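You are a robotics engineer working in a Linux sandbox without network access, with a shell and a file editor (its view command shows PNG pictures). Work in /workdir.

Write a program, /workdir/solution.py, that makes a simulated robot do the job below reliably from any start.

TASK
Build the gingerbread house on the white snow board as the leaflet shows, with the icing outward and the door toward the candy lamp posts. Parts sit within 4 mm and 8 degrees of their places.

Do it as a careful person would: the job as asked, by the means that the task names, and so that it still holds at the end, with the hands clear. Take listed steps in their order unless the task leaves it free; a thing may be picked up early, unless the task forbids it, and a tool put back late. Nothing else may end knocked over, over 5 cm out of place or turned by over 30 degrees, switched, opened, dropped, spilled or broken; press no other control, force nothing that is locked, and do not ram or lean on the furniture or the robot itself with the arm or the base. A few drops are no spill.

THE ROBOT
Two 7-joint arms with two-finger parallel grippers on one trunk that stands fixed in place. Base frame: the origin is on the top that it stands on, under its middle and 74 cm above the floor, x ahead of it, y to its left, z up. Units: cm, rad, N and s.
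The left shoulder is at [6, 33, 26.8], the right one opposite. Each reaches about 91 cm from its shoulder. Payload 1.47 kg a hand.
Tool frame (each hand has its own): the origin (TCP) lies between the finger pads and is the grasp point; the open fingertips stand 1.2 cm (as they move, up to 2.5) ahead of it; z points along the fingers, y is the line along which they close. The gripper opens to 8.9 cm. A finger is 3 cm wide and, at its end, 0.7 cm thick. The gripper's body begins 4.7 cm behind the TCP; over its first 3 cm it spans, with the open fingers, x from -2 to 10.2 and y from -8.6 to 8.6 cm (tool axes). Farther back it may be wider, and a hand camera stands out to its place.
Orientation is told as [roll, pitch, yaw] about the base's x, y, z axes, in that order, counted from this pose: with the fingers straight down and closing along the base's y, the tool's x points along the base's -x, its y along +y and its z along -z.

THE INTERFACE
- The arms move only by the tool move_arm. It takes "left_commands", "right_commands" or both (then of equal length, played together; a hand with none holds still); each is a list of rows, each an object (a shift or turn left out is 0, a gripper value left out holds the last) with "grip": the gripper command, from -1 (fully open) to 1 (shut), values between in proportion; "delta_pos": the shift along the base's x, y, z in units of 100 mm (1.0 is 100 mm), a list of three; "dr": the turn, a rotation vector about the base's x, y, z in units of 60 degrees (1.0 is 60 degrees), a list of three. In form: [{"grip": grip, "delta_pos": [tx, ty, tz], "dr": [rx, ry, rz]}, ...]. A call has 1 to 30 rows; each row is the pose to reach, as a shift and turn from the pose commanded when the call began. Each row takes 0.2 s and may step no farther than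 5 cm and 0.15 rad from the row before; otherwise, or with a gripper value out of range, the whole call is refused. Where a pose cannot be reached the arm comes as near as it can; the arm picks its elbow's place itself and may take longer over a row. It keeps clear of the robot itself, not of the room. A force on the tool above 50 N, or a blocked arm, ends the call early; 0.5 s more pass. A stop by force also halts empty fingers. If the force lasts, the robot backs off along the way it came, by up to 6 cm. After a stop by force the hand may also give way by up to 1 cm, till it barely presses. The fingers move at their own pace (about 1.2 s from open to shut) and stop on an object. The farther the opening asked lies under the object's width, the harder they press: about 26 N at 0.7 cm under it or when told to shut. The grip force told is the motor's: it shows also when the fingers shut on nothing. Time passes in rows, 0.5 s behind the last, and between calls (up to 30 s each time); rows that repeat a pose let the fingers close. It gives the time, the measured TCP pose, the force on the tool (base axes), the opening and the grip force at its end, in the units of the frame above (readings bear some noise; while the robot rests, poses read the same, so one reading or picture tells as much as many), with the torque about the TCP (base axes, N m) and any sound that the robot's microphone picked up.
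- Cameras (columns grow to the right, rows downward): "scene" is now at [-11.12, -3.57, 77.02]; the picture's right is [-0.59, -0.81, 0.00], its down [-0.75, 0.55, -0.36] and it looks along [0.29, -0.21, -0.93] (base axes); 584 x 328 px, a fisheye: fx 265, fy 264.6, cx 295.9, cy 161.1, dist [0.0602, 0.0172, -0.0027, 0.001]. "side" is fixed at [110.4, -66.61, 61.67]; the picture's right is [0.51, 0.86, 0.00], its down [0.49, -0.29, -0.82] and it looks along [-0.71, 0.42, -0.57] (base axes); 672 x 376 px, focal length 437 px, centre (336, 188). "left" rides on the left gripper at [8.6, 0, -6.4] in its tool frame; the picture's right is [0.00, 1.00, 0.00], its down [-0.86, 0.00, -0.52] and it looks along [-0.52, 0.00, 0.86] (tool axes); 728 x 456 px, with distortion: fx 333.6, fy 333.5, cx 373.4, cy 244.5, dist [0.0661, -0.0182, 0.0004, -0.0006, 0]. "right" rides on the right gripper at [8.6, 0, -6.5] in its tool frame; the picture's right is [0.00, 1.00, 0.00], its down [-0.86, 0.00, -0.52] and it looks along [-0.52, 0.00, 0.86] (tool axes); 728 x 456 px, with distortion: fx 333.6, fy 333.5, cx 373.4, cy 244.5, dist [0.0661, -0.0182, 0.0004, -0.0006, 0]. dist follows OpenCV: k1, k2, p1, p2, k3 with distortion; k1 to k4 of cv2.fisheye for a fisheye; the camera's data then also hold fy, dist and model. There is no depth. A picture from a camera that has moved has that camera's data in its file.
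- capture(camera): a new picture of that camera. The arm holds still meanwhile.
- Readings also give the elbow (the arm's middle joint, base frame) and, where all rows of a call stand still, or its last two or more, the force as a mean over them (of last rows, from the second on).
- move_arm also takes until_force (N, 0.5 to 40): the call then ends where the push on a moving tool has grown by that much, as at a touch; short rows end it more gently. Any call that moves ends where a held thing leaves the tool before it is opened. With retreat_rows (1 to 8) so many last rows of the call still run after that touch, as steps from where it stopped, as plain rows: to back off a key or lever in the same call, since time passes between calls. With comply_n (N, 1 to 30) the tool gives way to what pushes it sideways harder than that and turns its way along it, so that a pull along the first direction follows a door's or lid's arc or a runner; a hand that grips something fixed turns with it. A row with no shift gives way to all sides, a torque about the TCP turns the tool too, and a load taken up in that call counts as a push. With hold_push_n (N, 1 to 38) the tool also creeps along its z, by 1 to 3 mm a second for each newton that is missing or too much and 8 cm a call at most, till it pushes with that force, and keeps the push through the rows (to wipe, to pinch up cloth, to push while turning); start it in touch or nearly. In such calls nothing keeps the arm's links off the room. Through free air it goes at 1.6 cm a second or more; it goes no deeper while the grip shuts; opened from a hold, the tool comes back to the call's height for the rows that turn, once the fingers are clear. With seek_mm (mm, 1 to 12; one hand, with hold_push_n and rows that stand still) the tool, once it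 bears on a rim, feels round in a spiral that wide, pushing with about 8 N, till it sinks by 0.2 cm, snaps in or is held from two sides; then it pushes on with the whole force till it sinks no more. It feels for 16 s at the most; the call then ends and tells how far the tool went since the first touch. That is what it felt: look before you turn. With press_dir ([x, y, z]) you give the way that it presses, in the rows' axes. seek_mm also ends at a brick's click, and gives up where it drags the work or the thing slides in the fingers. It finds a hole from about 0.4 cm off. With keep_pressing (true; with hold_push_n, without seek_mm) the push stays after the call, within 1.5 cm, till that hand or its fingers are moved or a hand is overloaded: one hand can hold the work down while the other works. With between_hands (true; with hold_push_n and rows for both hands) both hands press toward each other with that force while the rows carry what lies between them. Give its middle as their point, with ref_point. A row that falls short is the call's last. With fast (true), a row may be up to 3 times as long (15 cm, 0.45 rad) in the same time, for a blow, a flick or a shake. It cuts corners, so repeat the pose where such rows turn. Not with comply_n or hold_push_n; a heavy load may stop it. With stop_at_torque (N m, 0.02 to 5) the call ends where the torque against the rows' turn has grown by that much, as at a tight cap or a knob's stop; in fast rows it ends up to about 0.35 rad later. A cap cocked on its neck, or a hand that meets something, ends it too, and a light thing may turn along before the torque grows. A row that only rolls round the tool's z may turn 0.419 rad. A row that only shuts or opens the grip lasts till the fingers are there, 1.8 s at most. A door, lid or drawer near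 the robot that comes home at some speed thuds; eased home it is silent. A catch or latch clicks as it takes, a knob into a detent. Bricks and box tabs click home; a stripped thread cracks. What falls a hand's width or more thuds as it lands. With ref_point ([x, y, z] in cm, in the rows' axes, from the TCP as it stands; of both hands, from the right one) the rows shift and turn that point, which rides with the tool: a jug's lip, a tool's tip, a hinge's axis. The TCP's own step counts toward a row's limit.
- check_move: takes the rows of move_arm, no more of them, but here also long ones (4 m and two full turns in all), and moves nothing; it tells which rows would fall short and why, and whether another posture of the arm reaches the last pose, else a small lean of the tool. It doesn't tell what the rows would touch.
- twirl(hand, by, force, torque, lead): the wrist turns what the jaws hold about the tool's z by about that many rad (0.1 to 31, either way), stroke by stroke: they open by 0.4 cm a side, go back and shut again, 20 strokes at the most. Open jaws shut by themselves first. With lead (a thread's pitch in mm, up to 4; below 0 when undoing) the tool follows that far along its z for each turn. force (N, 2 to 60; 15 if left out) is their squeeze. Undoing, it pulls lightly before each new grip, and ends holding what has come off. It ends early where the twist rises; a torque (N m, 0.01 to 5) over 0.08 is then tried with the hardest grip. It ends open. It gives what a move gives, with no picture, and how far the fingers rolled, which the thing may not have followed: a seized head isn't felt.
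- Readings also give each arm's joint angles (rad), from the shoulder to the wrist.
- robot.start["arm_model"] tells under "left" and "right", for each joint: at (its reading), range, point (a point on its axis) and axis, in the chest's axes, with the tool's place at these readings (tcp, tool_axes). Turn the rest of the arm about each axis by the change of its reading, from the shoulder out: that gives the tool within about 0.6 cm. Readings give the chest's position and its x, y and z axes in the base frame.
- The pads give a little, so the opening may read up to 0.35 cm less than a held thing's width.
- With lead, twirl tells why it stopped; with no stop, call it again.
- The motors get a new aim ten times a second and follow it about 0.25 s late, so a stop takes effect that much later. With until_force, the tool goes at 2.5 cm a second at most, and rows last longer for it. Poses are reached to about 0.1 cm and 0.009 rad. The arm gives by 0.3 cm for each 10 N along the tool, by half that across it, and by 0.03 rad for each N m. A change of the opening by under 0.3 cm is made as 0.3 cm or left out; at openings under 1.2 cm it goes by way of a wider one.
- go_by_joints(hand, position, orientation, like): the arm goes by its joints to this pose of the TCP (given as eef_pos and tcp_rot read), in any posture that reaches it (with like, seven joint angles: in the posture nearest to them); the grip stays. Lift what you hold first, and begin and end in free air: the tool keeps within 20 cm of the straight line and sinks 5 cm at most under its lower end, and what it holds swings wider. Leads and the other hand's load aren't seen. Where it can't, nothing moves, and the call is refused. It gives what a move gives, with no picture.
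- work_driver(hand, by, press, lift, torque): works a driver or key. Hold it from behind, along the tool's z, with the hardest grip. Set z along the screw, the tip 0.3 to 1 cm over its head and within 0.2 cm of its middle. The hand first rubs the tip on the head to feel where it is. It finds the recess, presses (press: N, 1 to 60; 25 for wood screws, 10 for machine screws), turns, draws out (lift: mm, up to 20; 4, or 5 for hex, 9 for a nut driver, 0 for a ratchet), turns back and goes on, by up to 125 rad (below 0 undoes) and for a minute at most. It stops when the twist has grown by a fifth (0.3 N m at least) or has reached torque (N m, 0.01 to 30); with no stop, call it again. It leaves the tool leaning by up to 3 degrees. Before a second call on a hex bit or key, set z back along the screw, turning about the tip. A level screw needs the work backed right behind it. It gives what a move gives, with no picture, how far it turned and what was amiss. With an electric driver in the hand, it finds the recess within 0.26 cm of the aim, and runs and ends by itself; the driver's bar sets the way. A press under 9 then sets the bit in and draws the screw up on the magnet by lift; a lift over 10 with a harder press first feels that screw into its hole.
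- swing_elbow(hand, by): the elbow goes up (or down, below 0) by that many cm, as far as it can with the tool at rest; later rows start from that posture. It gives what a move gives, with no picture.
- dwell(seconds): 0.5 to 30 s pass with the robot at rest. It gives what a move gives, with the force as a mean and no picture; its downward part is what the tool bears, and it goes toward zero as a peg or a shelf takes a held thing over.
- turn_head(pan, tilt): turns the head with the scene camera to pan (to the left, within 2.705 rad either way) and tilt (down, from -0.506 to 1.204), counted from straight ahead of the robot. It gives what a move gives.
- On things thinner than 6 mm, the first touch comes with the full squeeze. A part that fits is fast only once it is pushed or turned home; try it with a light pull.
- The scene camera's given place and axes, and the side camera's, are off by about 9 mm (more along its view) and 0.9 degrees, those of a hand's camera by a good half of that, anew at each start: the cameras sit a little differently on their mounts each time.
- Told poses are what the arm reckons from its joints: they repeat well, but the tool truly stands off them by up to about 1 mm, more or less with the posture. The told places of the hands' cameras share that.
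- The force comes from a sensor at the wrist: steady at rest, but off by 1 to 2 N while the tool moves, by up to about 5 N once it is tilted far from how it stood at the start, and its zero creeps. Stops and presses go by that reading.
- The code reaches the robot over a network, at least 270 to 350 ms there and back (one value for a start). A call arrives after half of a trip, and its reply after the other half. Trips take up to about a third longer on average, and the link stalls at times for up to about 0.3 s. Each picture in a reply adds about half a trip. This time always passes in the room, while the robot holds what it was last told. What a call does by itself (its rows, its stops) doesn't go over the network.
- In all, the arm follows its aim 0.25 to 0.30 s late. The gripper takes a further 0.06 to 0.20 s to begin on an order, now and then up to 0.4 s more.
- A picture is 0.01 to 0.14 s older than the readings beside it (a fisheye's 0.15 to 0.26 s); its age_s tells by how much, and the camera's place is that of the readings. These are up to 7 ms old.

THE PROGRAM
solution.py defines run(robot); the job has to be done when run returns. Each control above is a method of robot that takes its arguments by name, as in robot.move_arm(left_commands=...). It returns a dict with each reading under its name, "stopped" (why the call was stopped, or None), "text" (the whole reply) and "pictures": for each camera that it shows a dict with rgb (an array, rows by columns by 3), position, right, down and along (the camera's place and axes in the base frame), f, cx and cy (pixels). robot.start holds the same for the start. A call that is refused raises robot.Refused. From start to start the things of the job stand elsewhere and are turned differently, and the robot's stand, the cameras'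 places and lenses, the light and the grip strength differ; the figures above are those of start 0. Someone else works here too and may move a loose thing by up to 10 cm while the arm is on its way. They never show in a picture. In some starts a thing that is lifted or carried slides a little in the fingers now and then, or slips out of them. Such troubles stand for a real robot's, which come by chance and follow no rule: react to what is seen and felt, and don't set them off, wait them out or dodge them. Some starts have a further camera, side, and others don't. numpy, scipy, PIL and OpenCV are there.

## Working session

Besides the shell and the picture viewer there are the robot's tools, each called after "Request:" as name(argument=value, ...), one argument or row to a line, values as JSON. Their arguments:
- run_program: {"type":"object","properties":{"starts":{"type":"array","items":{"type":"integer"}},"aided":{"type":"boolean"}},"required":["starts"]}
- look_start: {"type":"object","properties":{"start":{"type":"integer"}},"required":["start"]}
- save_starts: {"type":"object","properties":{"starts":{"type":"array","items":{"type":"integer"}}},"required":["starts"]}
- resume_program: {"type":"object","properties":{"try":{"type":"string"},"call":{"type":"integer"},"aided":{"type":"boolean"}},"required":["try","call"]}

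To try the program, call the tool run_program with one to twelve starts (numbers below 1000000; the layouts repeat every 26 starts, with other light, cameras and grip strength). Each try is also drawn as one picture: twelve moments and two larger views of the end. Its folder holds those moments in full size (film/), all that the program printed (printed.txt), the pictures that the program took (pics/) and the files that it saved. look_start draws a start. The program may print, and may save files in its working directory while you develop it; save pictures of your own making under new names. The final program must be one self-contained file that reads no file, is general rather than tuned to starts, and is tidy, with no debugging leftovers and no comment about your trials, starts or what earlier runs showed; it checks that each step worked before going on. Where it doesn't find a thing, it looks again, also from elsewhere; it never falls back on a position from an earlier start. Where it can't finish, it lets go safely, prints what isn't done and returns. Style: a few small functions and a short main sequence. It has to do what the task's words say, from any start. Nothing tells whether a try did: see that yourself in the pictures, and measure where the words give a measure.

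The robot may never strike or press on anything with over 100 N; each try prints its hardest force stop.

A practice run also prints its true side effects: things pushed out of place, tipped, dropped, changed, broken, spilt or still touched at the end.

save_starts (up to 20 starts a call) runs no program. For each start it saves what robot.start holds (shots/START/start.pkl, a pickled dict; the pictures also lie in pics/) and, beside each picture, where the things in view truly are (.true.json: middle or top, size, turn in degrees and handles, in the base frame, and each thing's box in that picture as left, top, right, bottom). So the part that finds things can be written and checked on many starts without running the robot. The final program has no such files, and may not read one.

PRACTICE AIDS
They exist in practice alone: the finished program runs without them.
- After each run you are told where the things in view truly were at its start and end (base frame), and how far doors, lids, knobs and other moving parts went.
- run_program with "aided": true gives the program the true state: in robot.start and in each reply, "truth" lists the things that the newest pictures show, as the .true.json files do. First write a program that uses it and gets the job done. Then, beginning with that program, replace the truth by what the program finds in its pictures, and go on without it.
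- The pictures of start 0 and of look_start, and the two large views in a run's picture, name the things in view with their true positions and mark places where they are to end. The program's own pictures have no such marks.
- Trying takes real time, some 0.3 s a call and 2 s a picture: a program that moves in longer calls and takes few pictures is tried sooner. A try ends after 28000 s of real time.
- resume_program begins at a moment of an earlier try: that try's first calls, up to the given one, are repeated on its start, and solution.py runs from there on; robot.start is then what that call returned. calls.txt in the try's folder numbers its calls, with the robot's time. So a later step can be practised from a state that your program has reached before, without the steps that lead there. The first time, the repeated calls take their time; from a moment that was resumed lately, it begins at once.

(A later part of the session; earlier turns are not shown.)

```bash
cd /workdir/dev; cat src/a_*.py src/b_*.py src/c_*.py src/d_*.py
```

```text
"""Builds the gingerbread house with the right arm, guided by its hand camera.

Every thing is a union of coloured convex solids. These models are fitted to the edges in the
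pictures, and they tell where the hand has room. Poses are 4 x 4 matrices; units are cm and degrees.
"""
import contextlib
import functools
import heapq
import itertools
from collections import Counter, namedtuple

import cv2
import numpy as np
from numpy.linalg import inv, norm
from scipy import ndimage
from scipy.spatial import ConvexHull

ANY, WHITE, DARK, GINGER, BLUE, RED, YELLOW, GREEN, GRIPPER = 0, *(1 << n for n in range(8))

# ---------------------------------------------------------------- geometry


def move(x=0., y=0., z=0.):
    pose = np.eye(4)
    pose[:3, 3] = x, y, z
    return pose


def turn(x=0., y=0., z=0.):
    pose = np.eye(4)
    pose[:3, :3] = cv2.Rodrigues(np.radians([x, y, z]))[0]
    return pose


def up(pose, height):
    return move(z=height) @ pose


def rotvec(pose):
    return np.degrees(cv2.Rodrigues(pose[:3, :3])[0].ravel())


def apply(pose, points):
    return np.asarray(points) @ pose[:3, :3].T + pose[:3, 3]


def unit(vectors):
    return vectors / (norm(vectors, axis=-1, keepdims=True) + 1e-12)


def angle_of(cosine):
    return np.degrees(np.arccos(np.clip(cosine, -1, 1)))


def box(xs, ys, zs):
    """Corners of a box; a single number stands for plus and minus that much."""
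    return np.array(list(itertools.product(*[s if np.ndim(s) else (-s, s) for s in (xs, ys, zs)])), float)


def bevelled(xs, ys, zs):
    """Corners of a box with bevelled top edges."""
    inward = np.array([.2, -.2])
    return np.vstack([box(xs, ys, (zs[0], zs[1] - .2)), box(xs + inward, ys + inward, zs)])


def plate(half_outline, ys=(-.35, .35), sides=(-1, 1)):
    """Corners of an upright plate, from its outline (x, z) on one side of the middle."""
    return np.array([(s * x, y, z) for x, z in half_outline for s in sides for y in ys], float)


def rod(profile, x=0., y=0., facets=12):
    """Corners of an upright round thing, from its profile (radius, z)."""
    angles = (np.arange(facets) + .5) * 2 * np.pi / facets
    return np.array([(x + r * np.cos(a), y + r * np.sin(a), z) for r, z in profile for a in angles])


class Shape:
    """A union of convex solids, each given as (colour, corners)."""

    def __init__(self, *solids):
        planes, edges, marks = [], [], []
        for colour, corners in solids:
            first = len(edges)
            hull = ConvexHull(corners)
            planes.append(np.unique(hull.equations.round(4) + 0., axis=0))
            for i, k in np.argwhere(hull.neighbors > np.arange(len(hull.neighbors))[:, None]):
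                normals = hull.equations[[i, hull.neighbors[i, k]], :3]
                if normals[0] @ normals[1] < .999:
                    a, b = corners[np.delete(hull.simplices[i], k)]
                    count = int(1 + 3 * norm(b - a) ** .6)
                    edges += [(a + (b - a) * (j + .5) / count, unit(b - a), *normals) for j in range(count)]
            marks += [(*(.8 * edge[0] + .2 * corners.mean(0)), colour & ~(WHITE | DARK)) for edge in edges[first::4]]
        self.planes = np.vstack(planes).astype(np.float32)
        self.firsts = np.cumsum([0] + [len(p) for p in planes[:-1]])
        self.colours = np.array([colour for colour, _ in solids])
        self.edges, self.marks = np.array(edges), np.array(marks)
        corners = np.vstack([corners for _, corners in solids])
        self.middle = (corners.min(0) + corners.max(0)) / 2
        self.radius = norm(corners - self.middle, axis=1).max()

    def cast(self, origin, rays):
        """Distance, colour and normal of the first face that each ray meets."""
        slope = self.planes[:, :3] @ rays.T.astype(np.float32) + np.float32(1e-9)
        depth = -(self.planes @ np.float32([*origin, 1]))[:, None] / slope
        front = np.where(slope < 0, depth, -np.inf)
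        enter = np.maximum.reduceat(front, self.firsts)
        leave = np.minimum.reduceat(np.where(slope > 0, depth, np.inf), self.firsts)
        enter[(enter > leave) | (enter < 0)] = np.inf
        first = enter.min(0)
        return first, self.colours[enter.argmin(0)], self.planes[(front == first).argmax(0), :3]

    def distance(self, points):
        """About how far each point lies outside the shape (below 0 inside)."""
        heights = self.planes[:, :3] @ points.T.astype(np.float32) + self.planes[:, 3:]
        return np.maximum.reduceat(heights, self.firsts).min(0)


# ---------------------------------------------------------------- the things

HSV_RANGES = [  # hue in degrees, saturation and value from 0 to 1
    (WHITE, (0, 360), (0, .25), (.33, 1)),
    (DARK, (0, 360), (0, 1), (0, .36)),
    (GINGER, (6, 27), (.3, 1), (.04, 1)),
    (BLUE, (185, 240), (.15, 1), (.08, 1)),
    (RED, (-25, 7), (.25, 1), (.12, 1)),
    (YELLOW, (38, 65), (.58, 1), (.13, 1)),
    (YELLOW, (45, 65), (.33, 1), (.5, 1)),
    (GREEN, (85, 175), (.22, 1), (.08, 1)),
]
FACE = (-.4, 0)  # icing lies on a wall's -y side
GABLE = [(GINGER, box(5.48, .345, (0, 3.95))), (GINGER, plate([(5.48, 3.95), (7.09, 5.29), (.3, 11)]))] + [
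    (GINGER, plate([(7.09, 5.29), (7.72, 6.06), (7.24, 6.47), (6.58, 5.69)], sides=[s])) for s in (-1, 1)]
WINDOW_GABLE = Shape(*GABLE, (YELLOW | WHITE, box(1.8, FACE, (3.2, 6.9))))
DOOR_GABLE = Shape(*GABLE, (RED | WHITE, plate([(1.6, .6), (1.6, 4.7), (1.15, 5.65), (0, 6.15)], FACE)))
SIDE_WALL = Shape((GINGER, box(4.98, .345, (0, 6.28))),
                  *[(YELLOW | WHITE, box((s, s * 3.6), FACE, (2.25, 5))) for s in (-1, 1)])
TIERS = np.array([[(2.6, 1.6), (1.25, 3.3)], [(2, 3.3), (.9, 4.9)], [(1.4, 4.9), (.2, 6.5)]])
FIR = Shape((GINGER, box(.97, .345, (0, 1.6))), (GINGER, plate([(.2, 6.5), (0, 6.8)])),
            *[(GINGER, plate(tier)) for tier in TIERS],
            *[(GREEN, plate(tier - (.2, 0), (-.37, .37))) for tier in TIERS])
ROOF = Shape((GINGER, box(4.14, 6.79, (0, .68))), (RED, rod([(1.04, .6), (1.01, 2), (.6, 2.45)])),
             *[(YELLOW, rod([(.46, .65), (.3, .9)], 0, y, 8)) for y in (-4.2, 4.2)])
STICK = Shape((RED | WHITE, apply(turn(x=90), rod([(.61, -6.48), (.61, 6.48)]))))
LAMP = Shape((GREEN | WHITE | DARK, rod([(.48, 0), (.48, 4.05)])),
             (YELLOW, rod([(.81, 4.05), (.81, 5.05), (.35, 5.5)])))
SOCKETS, SLOT = [(2.8, -7.8), (-2.8, -7.8)], (8, -7.2)
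BOARD = Shape(
    (WHITE, bevelled((-11.48, 11.48), (-10.48, 10.48), (.85, 1.26))), (ANY, box(11.48, 10.48, (0, .85))),
    (DARK, box(5.53, (-3.33, 8.33), (1.2, 2.24))), (WHITE, bevelled((-4.75, 4.75), (-2.54, 7.54), (1.2, 2.5))),
    *[(WHITE, bevelled(xs, (-4.1, 9.1), (1.2, 2.44))) for xs in ((-6.35, -5.53), (5.53, 6.35))],
    *[(WHITE, bevelled((-6.35, 6.35), ys, (1.2, 2.44))) for ys in ((-4.1, -3.33), (8.33, 9.1))],
    *[(GINGER, rod([(.59, 1.1), (.59, 1.28)], *at)) for at in ((0, -5.4), (.2, -7.1), (-.2, -8.8))],
    *[(WHITE, rod([(1.1, 1.2), (1.1, 2.34)], *at)) for at in SOCKETS],
    *[(DARK, rod([(.53, 2), (.53, 2.35)], *at)) for at in SOCKETS],
    (WHITE, box(1.8, 1.15, (1.2, 2.24)) + (*SLOT, 0)), (DARK, box(1.01, .38, (2, 2.25)) + (*SLOT, 0)))
RACK_SLOTS = (11.2, 5.6, 0, -5.6, -11.2)
RACK = Shape((ANY, box(8.5, 13.75, (0, .99))), (BLUE, box(7.9, 13.15, (.5, 1))),
             *[(ANY, box(4 if y > -9 else 1.6, (y + s * .5, y + s), (.9, 2.33)))
               for y in RACK_SLOTS for s in (-1, 1)],
             *[(ANY, rod([(1.15, .9), (1.15, 2.25)], x, -11.8, 8)) for x in (-6.6, 6.6)])
TRAY = Shape((ANY, box(8.5, 14.25, (0, .99))), (BLUE, box(7.9, 13.65, (.5, 1))),
             *[(ANY, box((x - .4, x + .4), (-12.7, -9.7), (.9, 2.05))) for x in (-4, 4)])
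FIXTURES = Shape((ANY, box((-20, 120), 80, (-10, 0))), (ANY, rod([(5.5, 0), (5.5, 70)])),  # table, mast, arm's foot
                 (ANY, rod([(6.3, 0), (6.3, 1.3)], 6, -33)), (ANY, rod([(5, 0), (5, 30)], 6, -33)))
TIP = 2.5  # nearly shut fingertips stand this far ahead of the TCP


@functools.cache
def gripper(width, with_camera=True):
    """The hand in its tool frame, opened to this width."""
    gap, tip = width / 2, np.sqrt(30.25 - (width / 2 - .9) ** 2) - 3
    solids = [np.vstack([box(2.2, 5.2, (-4.7, -6)), box(3.6, 4.8, (-15, -16))]), box(3.7, 3.7, (-16, -30))]
    for s in (-1, 1):
        solids += [box(1.5, (s * gap, s * (gap + .65)), (tip - 1, tip)),
                   box(1.5, (s * gap, s * (gap + 1.3)), (tip - 7, tip - 1)),
                   np.array([(x, s * (gap + y), tip - z) for x in (-.6, .6)
                             for y, z in ((1.3, 4.1), (5.1, 6.3), (4.6, 8), (1.3, 6))])]
    return Shape(*[(GRIPPER, corners) for corners in solids + with_camera * [box((2, 10.8), 1.3, (-6.4, -9.7))]])


class Thing:
    """A shape at a pose; the pose is None while the thing isn't found."""

    def __init__(self, shape, pose=None):
        self.shape, self.pose = shape, pose

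    def middle(self):
        return apply(self.pose, self.shape.middle)

    def lowest(self):
        return apply(self.pose, self.shape.edges[:, 0])[:, 2].min()

    def encloses(self, point):
        return norm(point - self.middle()) < 1 or self.shape.distance(apply(inv(self.pose), [point]))[0] < 0

    def gap(self, other):
        """About how much room there is between the two things."""
        apart = norm(self.middle() - other.middle()) - self.shape.radius - other.shape.radius
        return apart if apart > 3 else min(b.shape.distance(apply(inv(b.pose) @ a.pose, a.shape.edges[:, 0])).min()
                                           for a, b in ((self, other), (other, self)))


# ---------------------------------------------------------------- vision

SIDE = 3  # the colours of an edge are read this many pixels to either side of it


def colour_classes(rgb):
    hue, saturation, value = cv2.split(cv2.cvtColor(rgb, cv2.COLOR_RGB2HSV))
    classes = np.zeros(hue.shape, np.uint8)
    for colour, h, s, v in HSV_RANGES:
        classes[((hue - h[0]) % 360 <= h[1] - h[0]) & (s[0] <= saturation) & (saturation <= s[1])
                & (v[0] <= value) & (value <= v[1])] |= colour
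    return classes


class View:
    """A picture of the hand camera; mount is that camera's offset from its told place."""

    def __init__(self, picture, hand, mount):
        self.rgb = cv2.GaussianBlur(np.float32(picture["rgb"] / 255), (0, 0), .7)
        self.classes = colour_classes(self.rgb)
        self.lens = np.array([[picture["f"], 0, picture["cx"]], [0, picture["fy"], picture["cy"]], [0, 0, 1]])
        self.dist = np.array(picture["dist"], float)
        axes = np.transpose([picture["right"], picture["down"], picture["along"]])
        self.told = move(*picture["position"]) @ turn(*rotvec(axes))
        self.pose, self.hand = self.told @ mount, hand

    def project(self, points, pose=None):
        x, y, z = apply(inv(self.pose if pose is None else pose), points).T
        z = np.maximum(z, .4 * np.hypot(x, y) + 1e-6)
        x, y, (k1, k2, p1, p2) = x / z, y / z, self.dist[:4]
        r = x * x + y * y
        gain = 1 + k1 * r + k2 * r * r + 2 * p1 * y + 2 * p2 * x
        return np.transpose([x * gain + p2 * r, y * gain + p1 * r]) * self.lens.diagonal()[:2] + self.lens[:2, 2]

    def rays(self, pixels):
        flat = cv2.undistortPoints(np.float64(pixels).reshape(-1, 1, 2), self.lens, self.dist)[:, 0]
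        return unit(np.c_[flat, np.ones(len(flat))]) @ self.pose[:3, :3].T

    def shows(self, pixels, margin=5):
        return ((pixels > margin) & (pixels < np.array(self.classes.shape[::-1]) - 1 - margin)).all(-1)

    def classes_at(self, points):
        """The colour classes seen at these points, 0 outside the picture."""
        pixels = self.project(points).round().astype(int)
        shown = self.shows(pixels)
        return self.classes[pixels[:, 1] * shown, pixels[:, 0] * shown] * shown, shown

    def expect(self, pixels, things):
        """Distance, colour and normal of what the things would show at these pixels."""
        rays, eye = self.rays(pixels), self.pose[:3, 3]
        depth, colour, normal = np.full(len(rays), np.inf), np.zeros(len(rays), int), np.zeros(rays.shape)
        for thing in (self.hand, *things):
            near = np.flatnonzero(norm(np.cross(thing.middle() - eye, rays), axis=1) < thing.shape.radius)
            if len(near):
                back = inv(thing.pose)
                d, c, n = thing.shape.cast(apply(back, eye), rays[near] @ back[:3, :3].T)
                first = d < depth[near]
                near = near[first]
                depth[near], colour[near], normal[near] = d[first], c[first], n[first] @ thing.pose[:3, :3].T
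        return depth, colour, normal

    def edges(self, thing, others):
        """Points on the thing's edges that should show: place, pixel, normal, the two sides' colours."""
        eye, edges = self.pose[:3, 3], thing.shape.edges
        facing = np.einsum("nkj,nj->nk", edges[:, 2:], apply(inv(thing.pose), eye) - edges[:, 0]) > 0
        sharp = (edges[:, 2] * edges[:, 3]).sum(1) < .6
        edges = edges[(facing.sum(1) == 1) | (facing.all(1) & sharp)]
        edges = edges[self.shows(self.project(apply(thing.pose, edges[:, 0])))]
        if not len(edges):
            return None
        points = apply(thing.pose, edges[:, 0])
        pixels = self.project(points)
        across = unit(self.project(apply(thing.pose, edges[:, 0] + .01 * edges[:, 1])) - pixels)[:, ::-1] * (1, -1)
        probes = np.vstack([pixels - SIDE * across, pixels + SIDE * across, pixels])
        depth, colour, normal = (np.split(a, 3) for a in self.expect(probes, [thing, *others]))
        crease = (colour[0] == GINGER) & ((normal[0] * normal[1]).sum(1) < .8)
        keep = ((colour[0] != colour[1]) | crease) & (depth[2] > norm(points - eye, axis=1) - .03)
        keep &= (colour[0] != GRIPPER) & (colour[1] != GRIPPER)
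        return [a[keep] for a in (edges[:, 0], pixels, across, colour[0], colour[1])] if keep.any() else None

    def match(self, pixels, across, before, after, reach):
        """How far across each expected edge a real one with the right colours lies (nan for none)."""
        steps = np.arange(-reach - 1., reach + 2)

        def sample(image, shift, how):
            at = np.float32(pixels[:, None] + across[:, None] * (steps + shift)[:, None])
            return cv2.remap(image, at, None, how, borderMode=cv2.BORDER_REPLICATE)

        def fits(shift, own, other):
            seen = sample(self.classes, shift, cv2.INTER_NEAREST)
            return np.where(own[:, None] == ANY, seen & other[:, None] == 0, seen & own[:, None] > 0)

        contrast = norm(sample(self.rgb, .7, cv2.INTER_LINEAR) - sample(self.rgb, -.7, cv2.INTER_LINEAR), axis=2)
        left, mid, right = contrast[:, :-2], contrast[:, 1:-1], contrast[:, 2:]
        good = (mid > left) & (mid >= right) & (mid > .025)
        good &= (fits(-SIDE, before, after) & fits(SIDE, after, before))[:, 1:-1]
        offsets = steps[1:-1] + (right - left) / np.maximum(4 * mid - 2 * left - 2 * right, 1e-6)
        merit = np.where(good, np.minimum(mid, .15) / (1 + (2 * offsets / reach) ** 2), 0)
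        return np.where(good.any(1), offsets[np.arange(len(pixels)), merit.argmax(1)], np.nan)


def nudge(x):
    """A small shift (x[:3]), turn (x[3:6]) and stretch along y (x[6])."""
    return move(*x[:3]) @ turn(*x[3:6]) @ np.diag([1, 1 + x[6], 1, 1])


def fit(thing, views, others, spread, reaches=(12, 9, 5, 3), pivot=None, mount_spread=(0,) * 6):
    """Moves the thing until its edges lie on the pictures'; gives how many do, and of how many.

    spread tells how far it may be off along and about its own axes, mount_spread the same for the camera.
    """
    spread = np.array([*spread, 0][:7] + [*mount_spread, 0], float)
    free, total = np.diag(spread)[spread > 0], 0
    pivot = move(*thing.shape.middle) if pivot is None else inv(thing.pose) @ pivot
    for reach in reaches:
        found = [(view, edges) for view in views if (edges := view.edges(thing, others))]
        if not found:
            return 0, 0
        misses = np.concatenate([view.match(*edges[1:], reach) for view, edges in found])

        def shifts(x):
            pose = thing.pose @ pivot @ nudge(x) @ inv(pivot)
            return np.concatenate([((view.project(apply(pose, e[0]), view.pose @ nudge(x[7:])) - e[1]) * e[2]).sum(1)
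                                   for view, e in found])

        ok = ~np.isnan(misses)
        slopes, misses = np.transpose([shifts(x * 1e-3) * 1e3 for x in free])[ok], misses[ok]
        step = np.zeros(len(free))
        for scale in np.geomspace(reach, max(reach / 6, .6), 6):
            weighted = slopes.T / (1 + ((misses - slopes @ step) / scale) ** 2) ** 2 / (2 * scale) ** 2
            step = np.linalg.solve(weighted @ slopes + np.eye(len(free)), weighted @ misses - total)
        total, x = total + step, step @ free
        thing.pose = thing.pose @ pivot @ nudge(x) @ inv(pivot)
        for view in views if any(mount_spread) else ():
            view.pose = view.pose @ nudge(x[7:])
    return int((abs(misses - slopes @ step) < 1.5).sum()), len(ok)


# ---------------------------------------------------------------- searching

LEVEL, UPRIGHT, LOOSE = (1, 1, 0, 0, 0, 3), (.5, .3, .1, 3, 1, 2), (.5, .5, .3, 8, 8, 8)


def best_fit(thing, seeds, views, others, spread, least=0., chance=.25, favour=0, **options):
    """Fits the thing from each seed and keeps the best pose at which the least share of its edges shows, or None.

    chance is the share that a wrong pose may reach as well; favour is the head start of the first seeds.
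    """
    results = [(-np.inf, None)]
    for n, thing.pose in enumerate(seeds):
        hits, expected = fit(thing, views, others, spread, **options)
        if .6 * least * expected < hits < least * (expected + 10):
            hits, expected = fit(thing, views, others, spread, **options)
        if (hits >= least * (expected + 10) and thing.lowest() > -.6 and has_its_colours(thing, views, others)
                and not any(other.encloses(thing.middle()) for other in others)):
            results.append((hits - chance * expected - favour * np.log1p(n), thing.pose))
    thing.pose = max(results, key=lambda result: result[0])[1]
    return thing.pose is not None


def patches(views, colour, least):
    """Outlines (x, y) of the large flat areas that have the colour in over this share of the views."""
    cell, corner = .25, np.array([0, -50])
    grid = np.stack([*np.meshgrid(np.arange(400), np.arange(280)), np.full((280, 400), 1.1 / cell)], -1)
    votes = counts = 0
    for view in views:
        classes, shown = view.classes_at(grid.reshape(-1, 3) * cell + (*corner, 0))
        votes, counts = votes + (classes & colour > 0), counts + (shown & (classes & (DARK | colour) != DARK))
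    mask = np.uint8(votes > least * counts).reshape(grid.shape[:2])
    for step, size in ((cv2.MORPH_OPEN, 2), (cv2.MORPH_CLOSE, 7), (cv2.MORPH_OPEN, 7 if least else 2)):
        mask = cv2.morphologyEx(mask, step, np.ones((size, size), np.uint8))
    outlines = [cv2.convexHull(c) for c in cv2.findContours(mask, cv2.RETR_EXTERNAL, cv2.CHAIN_APPROX_NONE)[0]]
    return [np.float32(o[:, 0] * cell + corner) for o in outlines if cv2.contourArea(o) * cell ** 2 > 150]


def flat_seeds(shape, views):
    """Poses of the board, rack or tray that fit a patch of its colour."""
    size = np.ptp(shape.edges[:, 0, :2], axis=0)
    for outline in patches(views, WHITE, .6) + patches(views, WHITE, .3) if shape is BOARD else patches(views, BLUE, 0):
        middle, sides, angle = cv2.minAreaRect(outline)
        for quarter in range(4):
            if abs(np.roll(sides, quarter) - size).max() < 5:
                yield move(*middle) @ turn(z=angle + 90 * quarter)


def sightings(view, colour, radius, bridge, known):
    """Eye, ray and likely range of each blob of the colour that no known thing explains."""
    mask = cv2.morphologyEx(view.classes & colour, cv2.MORPH_CLOSE, np.ones((bridge, bridge), np.uint8))
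    count, labels, _, centres = cv2.connectedComponentsWithStats(mask)
    sizes = ndimage.maximum(cv2.distanceTransform(mask, cv2.DIST_L2, 3), labels, range(count))
    new = (view.expect(centres, known)[1] & colour == 0) & (sizes > 3)
    return [(view.pose[:3, 3], ray, view.lens[0, 0] * radius / size)
            for ray, size in zip(view.rays(centres)[new], sizes[new])]


def meetings(lines):
    """The places where lines of sight meet each other, the best attested first, or else come down to the table."""
    points = []
    for (a, u, range_a), (b, v, range_b) in itertools.combinations(lines, 2):
        s, t = np.linalg.lstsq(np.c_[u, -v], b - a, rcond=None)[0]
        point, miss = (a + s * u + b + t * v) / 2, norm(a + s * u - b - t * v)
        if miss < .6 and u @ v < .99 and 0 < point[2] < 16 and .55 < s / range_a < 1.4 and .55 < t / range_b < 1.4:
            points.append(point)
    points, places = np.array(points), []
    while len(points) and len(places) < 12:
        near = norm(points[:, None] - points, axis=2) < 1
        group = near[near.sum(1).argmax()]
        places.append(np.median(points[group], axis=0))
        points = points[~group]
    for eye, ray, likely in lines:
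        t = (1.8 - eye[2]) / ray[2]
        if .55 < t / likely < 1.4 and len(places) < 30 and all(norm(eye + t * ray - p) > 1 for p in places):
            places.append(eye + t * ray)
    return places


def loose_seeds(shape, views, known):
    """For each blob like a roof's knob, the stick or a lamp's head, the poses whose colours agree best."""
    colour, radius, bridge, height, leans, spins = {
        ROOF: (RED, 1, 3, 1.6, (0, 15, 40), range(0, 180, 12)),
        STICK: (RED, .75, 13, 0, (0, 25, 55), range(0, 180, 8)),
        LAMP: (YELLOW, .8, 3, 4.7, (0, 30, 60, 73, 86), [0])}[shape]
    turns = np.array([turn(z=way) @ turn(y=lean) @ turn(z=spin) @ move(z=-height) for lean in leans for spin in spins
                      for way in range(0, 360 if lean else 1, 10 if shape is LAMP else 45)])
    points = np.einsum("tij,nj->tni", turns[:, :3, :3], shape.marks[:, :3]) + turns[:, None, :3, 3]
    for place in meetings([line for view in views for line in sightings(view, colour, radius, bridge, known)]):
        seen = [view.classes_at((points + place).reshape(-1, 3))[0].reshape(len(turns), -1) for view in views]
        agree = (np.array(seen) & shape.marks[:, 3].astype(int) > 0).mean((0, 2))
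        agree -= np.maximum(0, -(points + place)[..., 2].min(1))
        yield from (move(*place) @ turns[i] for i in {agree.argmax(), agree[:len(spins)].argmax()})


def face_colours(thing, views, others):
    """The colours that points on the thing's visible faces should have, and those that they do have."""
    points, pairs = apply(thing.pose, thing.shape.marks[:, :3]), []
    for view in views:
        (seen, shown), pixels = view.classes_at(points), view.project(points)
        depth, colour, _ = view.expect(pixels, [thing])
        pairs.append(np.array([colour, seen])[:, shown & (depth < view.expect(pixels, others)[0])])
    return np.hstack(pairs)


def has_its_colours(thing, views, others):
    colour, seen = face_colours(thing, views, others)
    telling = colour & ~(WHITE | DARK)
    return thing.shape is BOARD or np.count_nonzero(seen & telling) >= .15 * (np.count_nonzero(telling) - 6)


def stripes_offset(stick, views, others):
    """How far along the stick the middle of its red stripes lies; its ends make poor edges."""
    along = np.arange(-9, 9.01, .1)
    points = apply(stick.pose, [(x, y, 0) for y in along for x in (-.4, -.2, 0, .2, .4)])
    red = sum(view.classes_at(points)[0] & RED & ~view.expect(view.project(points), others)[1] > 0 for view in views)
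    covered = np.convolve(red.reshape(len(along), -1).sum(1), np.hanning(9), "same")
    return along[np.convolve(covered, np.ones(129), "same").argmax()]


def icing_votes(wall, views, others):
    """How much the pictures speak for the wall's door or windows; blur makes iced points look plain, too."""
    colour, seen = face_colours(wall, views, others)
    return np.where(seen & (GINGER | RED) & ~colour, -1, 3)[colour & WHITE > 0].sum()
```

```bash
cd /workdir/dev; cat src/e_*.py src/f_*.py src/g_*.py
```

```text
# ---------------------------------------------------------------- the arm

SHOULDER = np.array([6, -33, 26.8])


class Setback(Exception):
    """Something didn't go as planned; the step has to begin anew."""


def pointing(yaw, pitch=0.):
    """The tool pointing down, its camera facing along yaw, the fingers tipped that way by pitch."""
    return turn(z=yaw) @ turn(y=180 - pitch)


def wrist(pose):
    return apply(pose, (0, 0, -24.7)) - SHOULDER


def spare_reach(pose):
    """How much farther in or out the arm could hold the tool like this."""
    along = wrist(pose) @ pose[:3, 2]
    span = np.hypot(along, np.sqrt(abs(norm(wrist(pose)) ** 2 - along ** 2)) - 7.6)
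    return min(span - 14, 64.3 - span)


def attitude(pose):
    """The tool's lean (a rotation vector), the arm's bearing, and the wrist's twist against that (0 to 360)."""
    lean = unit(np.array([pose[1, 2], -pose[0, 2]])) * angle_of(-pose[2, 2])
    level = turn(*-lean) @ pose
    bearing, yaw = np.degrees(np.arctan2([wrist(pose)[1], -level[1, 0]], [wrist(pose)[0], -level[0, 0]]))
    return lean, bearing, (yaw - bearing) % 360


def path(poses, step=4., angle=7.):
    """Small steps through the poses, turning the way round that spares the wrist its stop."""
    ends = [np.array([*pose[:3, 3], *lean, bearing + twist])
            for pose, (lean, bearing, twist) in zip(poses, map(attitude, poses))]
    return [move(*c[:3]) @ turn(*c[3:5]) @ pointing(c[5]) for a, b in zip(ends, ends[1:])
            for c in np.linspace(a, b, int(2 + max(norm((b - a)[:3]) / step, norm((b - a)[3:]) / angle)))[1:]]


HOME = move(45, -25, 32) @ pointing(90)


def reachable(pose):
    """The pose, drawn toward home as far as the arm's reach asks."""
    for _ in range(20):
        if spare_reach(pose) < .3:
            pose = move(*unit(HOME[:2, 3] - pose[:2, 3])) @ pose
    return pose


class Arm:
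    """The right arm: pose is where its tool was measured, aim where it was last sent."""

    def __init__(self, robot):
        self.robot = robot
        self.read(robot.start)

    def read(self, reply, aim=None):
        roll, pitch, yaw = np.degrees(reply["right_tcp_rot"])
        self.pose = move(*reply["right_eef_pos"]) @ turn(z=yaw) @ turn(y=pitch) @ turn(x=roll) @ pointing(0)
        self.width, self.squeeze = reply["right_grip_width"], reply["right_finger_force"]
        self.joints, self.stopped = reply["right_joint angles"], reply.get("stopped")
        if aim is None:
            self.aim = self.pose
        else:
            error = inv(aim) @ self.pose
            self.aim = aim @ move(*.3 * error[:3, 3]) @ turn(*.3 * rotvec(error))

    def rows(self, poses):
        rows, turned = [], np.zeros(3)
        for pose in poses:
            short = rotvec(pose @ inv(self.aim))
            turned = min((short, short - 360 * unit(short)), key=lambda way: norm(way - turned))
            rows.append({"delta_pos": ((pose - self.aim)[:3, 3] / 10).tolist(), "dr": (turned / 60).tolist()})
        return rows

    def follow(self, poses, **options):
        """Moves through these poses; False where something stopped the arm."""
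        for first in range(0, len(poses), 20):
            part = poses[first:first + 20]
            reply = self.robot.move_arm(right_commands=self.rows(part), **options)
            arrived = not reply["stopped"] and norm(reply["right_eef_pos"] - part[-1][:3, 3]) < .5
            self.read(reply, part[-1] if arrived else None)
            if not arrived:
                return False
        return True

    def glide(self, *poses, step=4.):
        if not self.follow(path([self.aim, *poses], step)):
            raise Setback(self.stopped or "the arm fell short of its aim")

    def feel(self, pose, step=.15, force=4):
        """Moves slowly to the pose, but not against a resistance; gives the distance that is left."""
        for _ in range(3):
            before = self.pose[:3, 3]
            arrived = self.follow(path([self.aim, pose], step, step * 10), until_force=force)
            if arrived or norm(self.pose[:3, 3] - before) < .2:
                break
        return norm((self.pose - pose)[:3, 3])

    def can_follow(self, *poses):
        steps = path([self.aim, *poses], 40, 45)[:30]
        return "short" not in self.robot.check_move(right_commands=self.rows(steps))["text"]

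    def open_to(self, width):
        self.read(self.robot.move_arm(right_commands=[{"grip": 1 - width / 4.45}]), self.aim)

    def unwind(self):
        """Takes the home pose with the elbow straight up."""
        self.read(self.robot.go_by_joints(hand="right", position=HOME[:3, 3].tolist(), orientation=[0, 0, np.pi / 2],
                                          like=[.2, 0, 0, 1.8, 0, 1.2, 1.77]))

    def get_ready(self):
        """Parks the left arm out of the way and brings the right one home."""
        start = np.array(self.robot.start["left_eef_pos"])
        places = [*np.linspace(start, (*start[:2], 42), 9), *np.linspace((*start[:2], 42), (30, 30, 42), 18)]
        self.robot.move_arm(left_commands=[{"delta_pos": ((place - start) / 10).tolist()} for place in places])
        self.follow([up(self.aim, height) for height in np.linspace(0, 36 - self.aim[2, 3], 8)])
        self.unwind()


# ---------------------------------------------------------------- the job

def grips(height, yaws, *ways):
    """Tool poses in a part's frame, each with its drawback; a way is (pitch, shift, sink, drawback)."""
    return [(move(z=height) @ pointing(yaw, pitch) @ move(-shift, 0, sink - TIP), drawback)
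            for yaw in yaws for pitch, shift, sink, drawback in ways]


def both_ways(*ways):
    return [(s * pitch, s * shift, *rest) for pitch, shift, *rest in ways for s in (1, -1)]


# How a kind of part is handled.
#   grips, opening, thickness, squeeze: where it is taken, and the fingers' width before, on and under it
#   bears: the hardest grip that it may be carried with
#   spins, axes: the turns that leave it the same, and the axes that have to agree with its place
#   entry, high, low: it comes down from high to low over its place, shifted and turned by entry, either way
#   stand: in that attitude, its foot meets the board this far over its place
#   push: how hard it may be pushed home
#   rest: it is let go this far over its place
#   least: so much of its outline shows where it is found
Kind = namedtuple("Kind", "grips opening thickness squeeze bears spins axes entry high low stand push rest least",
                  defaults=(60, (0, 180), (1, 2), (0, 0), 4.5, 1.8, None, 9, 0, .3))
GABLE_KIND = Kind(grips(7.7, (0, 180), (20, -.4, 1.8, 0), (10, -.4, 1.6, 1), (0, 0, 1.2, 2), (-15, 0, .5, 3)),
                  2.2, .69, .2, spins=[0], entry=(.75, 0), high=6.5, stand=1.27)
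KINDS = {
    WINDOW_GABLE: GABLE_KIND,
    DOOR_GABLE: GABLE_KIND,
    SIDE_WALL: Kind(grips(5, (0, 180), (12, 0, 2.4, 0), (0, 0, 2.4, .5), (0, 0, .8, 2), *both_ways((8, 1.2, .8, 3))),
                    2.2, .69, .2, spins=[0], entry=(0, 22), high=10, stand=1.3),
    FIR: Kind(grips(5, (0, 180), (15, 0, 2.2, 0), (0, 0, 2.2, .5), (0, 0, 1, 2), *both_ways((20, .5, .8, 3))),
              2.2, .69, .64, bears=8, high=6, least=.18),
    ROOF: Kind(grips(1.4, range(0, 360, 45), (0, 0, .58, 0), *both_ways((12, .8, .44, .5), (24, .8, .33, 1.5))),
               4, 2.05, 1.45, high=4, low=1.5, push=4),
    STICK: Kind(grips(0, (90, 270), (0, 0, .9, 0), (0, 0, .45, 2),
                      *both_ways((15, .8, .75, .2), (25, .8, .68, .5), (15, .8, .28, 2.5))),
                2.6, 1.2, .7, axes=[1], push=4, rest=1.1, least=.25),
    LAMP: Kind(grips(4.6, range(0, 360, 15), (0, 0, 2.2, 0), (0, 0, 1, 1), (0, 0, .5, 2),
                     *both_ways(*[(pitch, shift, sink, drawback) for pitch in (15, 30, 45)
                                  for shift, sink, drawback in ((0, 2, 0), (0, 1, 1), (0, .5, 2), (-.7, .4, 3))])),
               3, 1.6, 1.07, spins=range(0, 360, 30), axes=[2], entry=(1.9, 0), stand=.06, least=.22),
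}

# A fallen lamp is taken by its shaft and stood up on the emptied tray, or else laid down there for a better grip.
FALLEN = Kind([grip for pitch, height, sink in ((55, 1.4, -.5), (65, 1.75, -.2), (78, 2, .15), (90, 2.2, .35),
                                                (102, 2.25, 0), (115, 3.1, -.3), (125, 3.9, -.6))
               for grip in grips(height, (0, 180), *both_ways((pitch, 0, sink, abs(pitch - 65) / 30)))],
              2, .96, .45, spins=[0])
LYING = 86  # a lamp's tilt when it lies on a level top
SPOTS = [move(-5.5, y, 1) @ turn(z=-90) for y in (-1, 4)]
SPOTS += [move(-5.5, y, 1.5) @ turn(z=way) @ turn(y=-LYING) for way in (100, -80) for y in (-3, 3)]

# The leaflet's steps, with each part's place on the board.
Step = namedtuple("Step", "name shape place")
STEPS = [
    Step("window gable", WINDOW_GABLE, move(0, 7.93, 1.2) @ turn(z=180)),
    Step("door gable", DOOR_GABLE, move(0, -2.93, 1.2)),
    Step("right wall", SIDE_WALL, move(5.14, 2.5, 1.2) @ turn(z=90)),
    Step("left wall", SIDE_WALL, move(-5.14, 2.5, 1.2) @ turn(z=-90)),
    Step("left roof", ROOF, move(0, 2.5, 12.57) @ turn(y=-40) @ move(-4.38)),
    Step("right roof", ROOF, move(0, 2.5, 12.57) @ turn(y=40) @ move(4.38)),
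    Step("ridge stick", STICK, move(0, 2.5, 13.1)),
    Step("right lamp post", LAMP, move(*SOCKETS[0], 1.2)),
    Step("left lamp post", LAMP, move(*SOCKETS[1], 1.2)),
    Step("fir", FIR, move(*SLOT, 1.2)),
]


def misfit(part, place):
    """How far the part is from a place, where 1 stands for 4 mm or 8 degrees."""
    kind = KINDS[part.shape]
    cosine = max((inv(place @ turn(z=spin)) @ part.pose).diagonal()[list(kind.axes)].min() for spin in kind.spins)
    return max(norm(part.middle() - apply(place, part.shape.middle)) / .4, angle_of(cosine) / 8)


def aside(grip, along, across):
    """A shift of a held part along the fingers' pads and across them."""
    x, y = grip[:2, 1]
    return move(across * x + along * y, across * y - along * x)


def standoff(pose, height=0.):
    """The tool drawn back from a grip, and raised."""
    return up(pose @ move(z=-3), height)


def strain(pose):
    """How awkward it is for the arm to grip or let go at this pose (inf if it can't)."""
    lean, _, twist = attitude(pose)
    spare = min(spare_reach(pose), spare_reach(up(pose, 4)))
    if norm(lean) > 68 or spare < .2:
        return np.inf
    return (norm(lean) / 35) ** 2 + ((twist - 180) / 170) ** 4 + max(0, abs(twist - 180) - 150) / 8 + 1 / (spare + .3)


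def crowding(poses, opening, things):
    """How little room the hand has at these poses (inf if too little)."""
    total = 0
    for pose in poses:
        gaps = np.array([Thing(gripper(opening), pose).gap(thing) for thing in things])
        if gaps.min() < .25:
            return np.inf
        total += (np.maximum(0, 1.4 - gaps) + 30 * np.maximum(0, .45 - gaps)).sum()
    return total


def plan(arm, part, kind, place, others):
    """The best grip on the part, with the spin and entry for its place; None if there is none."""
    @functools.cache
    def crowding_at_pick(n):
        pose = part.pose @ kind.grips[n][0]
        return crowding([pose @ move(z=-.4), standoff(pose), standoff(pose, 5)], kind.opening, [part, *others])

    def entries(grip):
        return [aside(grip, 0, s * kind.entry[0]) @ turn(z=s * kind.entry[1]) for s in (1, -1)]

    queue = [(cost + strain(place @ turn(z=spin) @ grip) + strain(up(place, kind.low) @ turn(z=spin) @ entry @ grip),
              False, n, spin, k)
             for n, (grip, drawback) in enumerate(kind.grips)
             if (cost := drawback + 2 * strain(part.pose @ grip)) < np.inf
             for k, entry in enumerate(entries(grip)) for spin in kind.spins]
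    heapq.heapify(queue)
    while queue and queue[0][0] < np.inf:
        cost, judged, n, spin, k = heapq.heappop(queue)
        grip, target = kind.grips[n][0], place @ turn(z=spin)
        pick, put = part.pose @ grip, up(target, kind.rest) @ grip
        entry = up(target, kind.stand or kind.low) @ entries(grip)[k] @ grip
        if judged:
            if arm.can_follow(standoff(pick, 5), pick, up(pick, 4), up(entry, 3), put):
                return grip, turn(z=spin), entries(grip)[k]
        elif crowding_at_pick(n) < np.inf:
            cost += crowding([put @ move(z=-.4), entry, standoff(put, 3)], kind.opening, others)
            heapq.heappush(queue, (cost + crowding_at_pick(n), True, n, spin, k))
    return None


# ---------------------------------------------------------------- keeping track of the things

SURVEY = [  # the point looked at, the camera's distance, yaw and pitch
    ((70, -13, 0), 40, 70, -10), ((50, -19, 0), 30, 100, -10), ((24, -18, 0), 36, 130, 0),
    ((18, -21, 0), 36, 200, -15), ((50, -19, 0), 30, 190, -15), ((42, -21, 0), 32, 260, -10),
    ((70, -15, 0), 38, 290, -15)]
FINDING_ORDER = [SIDE_WALL, SIDE_WALL, DOOR_GABLE, WINDOW_GABLE, FIR, ROOF, ROOF, STICK, LAMP, LAMP]
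IN_HAND, AT_REST, STEADY = (.15, .1, .25, 1, 2.5, 1, .02), (.3, .3, .03, 0, 0, 3), (.15, .15, 0, 0, 0, .5)
JOLTS = [np.eye(4), move(z=1.2), move(z=.5) @ turn(y=5), move(z=.5) @ turn(y=-5)]  # how a part may fail to sit
SLIDES = [move(.6), move(-.6), move(y=.7), move(y=-.7)]  # and a roof besides


def viewpoint(point, distance, yaw, pitch):
    """The tool pose from which the hand camera looks at the point."""
    return move(*point) @ pointing(yaw, pitch) @ move(.52 * distance - 8.6, 0, 6.5 - .854 * distance)


def has_fallen(part):
    return part.shape is LAMP and part.pose[2, 2] < .8


def settle(part):
    """Rolls a round part's pose to a set way up, and tilts a lamp's to the way it must stand or lie."""
    x, y, z = part.pose[2, :3]
    if part.shape is STICK:
        part.pose = part.pose @ turn(y=np.degrees(np.arctan2(x, z)))
    elif part.shape is LAMP:
        excess = sum(angle_of(z) - rest for rest in (0, LYING) if abs(angle_of(z) - rest) < 7)
        part.pose = part.pose @ turn(z=np.degrees(np.arctan2(y, x))) @ move(z=4) @ turn(y=excess) @ move(z=-4)


class Site:
    """Where the things are, as far as the pictures have shown; built tells which part was put at which place."""

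    def __init__(self):
        self.board, self.rack, self.tray = Thing(BOARD), Thing(RACK), Thing(TRAY)
        self.parts = [Thing(shape) for shape in FINDING_ORDER]
        self.fixtures, self.mount = [Thing(FIXTURES, np.eye(4))], np.eye(4)
        self.built, self.held = {}, None

    def known(self, but=None):
        return [t for t in (self.board, self.rack, self.tray, *self.parts) if t.pose is not None and t is not but]

    def obstacles(self, but=None):
        return self.fixtures + self.known(but)

    def track(self, thing, views, spread=None, seeds=(), favour=3, **options):
        """Refits a thing where it was or at the seeds, unless it is hidden; forgets it where the pictures deny it."""
        before, others, spread = thing.pose, self.known(thing), spread or self.spread(thing)
        hits, expected = fit(thing, views, others, spread, **options)
        if expected < 20:
            thing.pose = before
        elif hits < .8 * expected and seeds:
            best_fit(thing, seeds, views, others, spread, .6 * self.least(thing), .55, favour, **options)
        elif hits < .6 * self.least(thing) * expected or not has_its_colours(thing, views, others):
            thing.pose = None
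        return thing.pose is not None

    def measure_house(self, views):
        """Refits the built parts, which may have shifted or may hang askew; False if one of them is gone."""
        for part, place in self.built.items():
            part.pose = self.board.pose @ place
        for part in [part for part in self.built if not (part.shape is SIDE_WALL and self.is_covered(part))]:
            if part.shape is STICK and abs(offset := stripes_offset(part, views, self.known(part))) > .5:
                part.pose = part.pose @ move(y=offset)
            middle, jolts = move(*part.shape.middle), JOLTS + SLIDES * (part.shape is ROOF)
            self.track(part, views, seeds=[part.pose @ middle @ jolt @ inv(middle) for jolt in jolts], favour=8)
        return all(part.pose is not None for part in self.built)

    def spread(self, thing):
        return LEVEL if thing not in self.parts else LOOSE if thing.shape in (ROOF, STICK, LAMP) else UPRIGHT

    def least(self, thing):
        return KINDS[thing.shape].least if thing in self.parts else .4 if thing is self.board else .2

    def seeds(self, part, views):
        seeds = [self.board.pose @ step.place for step in STEPS if step.shape is part.shape]
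        if part.shape in (ROOF, STICK, LAMP):
            seeds += loose_seeds(part.shape, views, self.known())
        elif self.rack.pose is not None:
            seeds += [self.rack.pose @ move(0, y, 1) @ turn(z=flip) for y in RACK_SLOTS for flip in (0, 180)]
        return seeds

    def find_board(self, views):
        """Finds the board, and with it how the camera sits on the hand and where the leaflet stands."""
        seeds = [*flat_seeds(BOARD, views)] + [self.board.pose] * (self.board.pose is not None)
        if not best_fit(self.board, seeds, views, self.known(self.board), LEVEL, reaches=(20, 12)):
            return False
        if not self.track(self.board, views, reaches=(16, 10, 6, 3, 3), mount_spread=(1,) * 6):
            return False
        self.mount = inv(views[0].told) @ views[0].pose
        for outline in patches(views, WHITE, .6) if len(self.fixtures) == 1 else ():
            away = outline.mean(0) - self.board.pose[:2, 3]
            if norm(away) > 18 and norm(outline.mean(0) - SHOULDER[:2]) > 25:
                corners = [(*corner + z * .5 * unit(away), z) for corner in outline for z in (0, 27)]
                self.fixtures.append(Thing(Shape((ANY, np.array(corners))), np.eye(4)))
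        return True

    def search(self, views):
        """Looks for everything but the house anew, and measures the house."""
        for part in self.parts:
            part.pose = self.board.pose @ self.built[part] if part in self.built else None
        for stand in self.rack, self.tray:
            if stand.pose is None or not self.track(stand, views):
                best_fit(stand, [*flat_seeds(stand.shape, views)], views, self.known(), LEVEL, .15)
        self.find_missing(views)
        if not self.measure_house(views):
            self.find_missing(views)

    def find_missing(self, views):
        """Finds the missing parts; one that sits about at its place counts as built."""
        found = [part for part in self.parts if part.pose is None and best_fit(
            part, self.seeds(part, views), views, self.known(), self.spread(part), self.least(part))]
        for shapes in (WINDOW_GABLE, DOOR_GABLE), (SIDE_WALL,):
            self.sort_by_icing([part for part in found if part.shape in shapes], views)
        for part in found:
            self.built.pop(part, None)
            if part.pose is not None and self.nearest_step(part):
                self.built[part] = inv(self.board.pose) @ part.pose

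    def sort_by_icing(self, walls, views):
        """Swaps and turns walls of the same outline so that their icing agrees best with the pictures."""
        def votes(poses):
            stand_ins = [Thing(wall.shape, pose) for wall, pose in zip(walls, poses)]
            things = stand_ins + [thing for thing in self.known() if thing not in walls]
            return sum(icing_votes(wall, views, [t for t in things if t is not wall]) for wall in stand_ins)

        choices = [poses for order in itertools.permutations(wall.pose for wall in walls)
                   for poses in itertools.product(*[(pose, pose @ turn(z=180)) for pose in order])]
        for wall, pose in zip(walls, max(choices, key=votes)):
            wall.pose = pose
        for wall in walls:
            self.track(wall, views)

    def misfit(self, step):
        """How far the step's place is from being filled."""
        return min((misfit(part, self.board.pose @ step.place) for part in self.parts
                    if part.shape is step.shape and part.pose is not None and self.board.pose is not None),
                   default=np.inf)

    def nearest_step(self, part):
        """The step at whose place the part sits, well or badly; None if it lies elsewhere."""
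        misfits = {misfit(part, self.board.pose @ step.place): step for step in STEPS if step.shape is part.shape}
        return misfits[min(misfits)] if min(misfits) < 4 else None

    def is_covered(self, part):
        return any(other.shape in (ROOF, STICK) and other.middle()[2] > part.middle()[2] + 1 and other.gap(part) < 1.5
                   for other in self.known(part))

    def spare_parts(self, step):
        """The parts that may go to the step's place, the nearest first."""
        parts = [part for part in self.parts if part.shape is step.shape and part.pose is not None
                 and (self.nearest_step(part) or step) is step and not self.is_covered(part)]
        return sorted(parts, key=lambda part: norm(part.middle() - (self.board.pose @ step.place)[:3, 3]))
```

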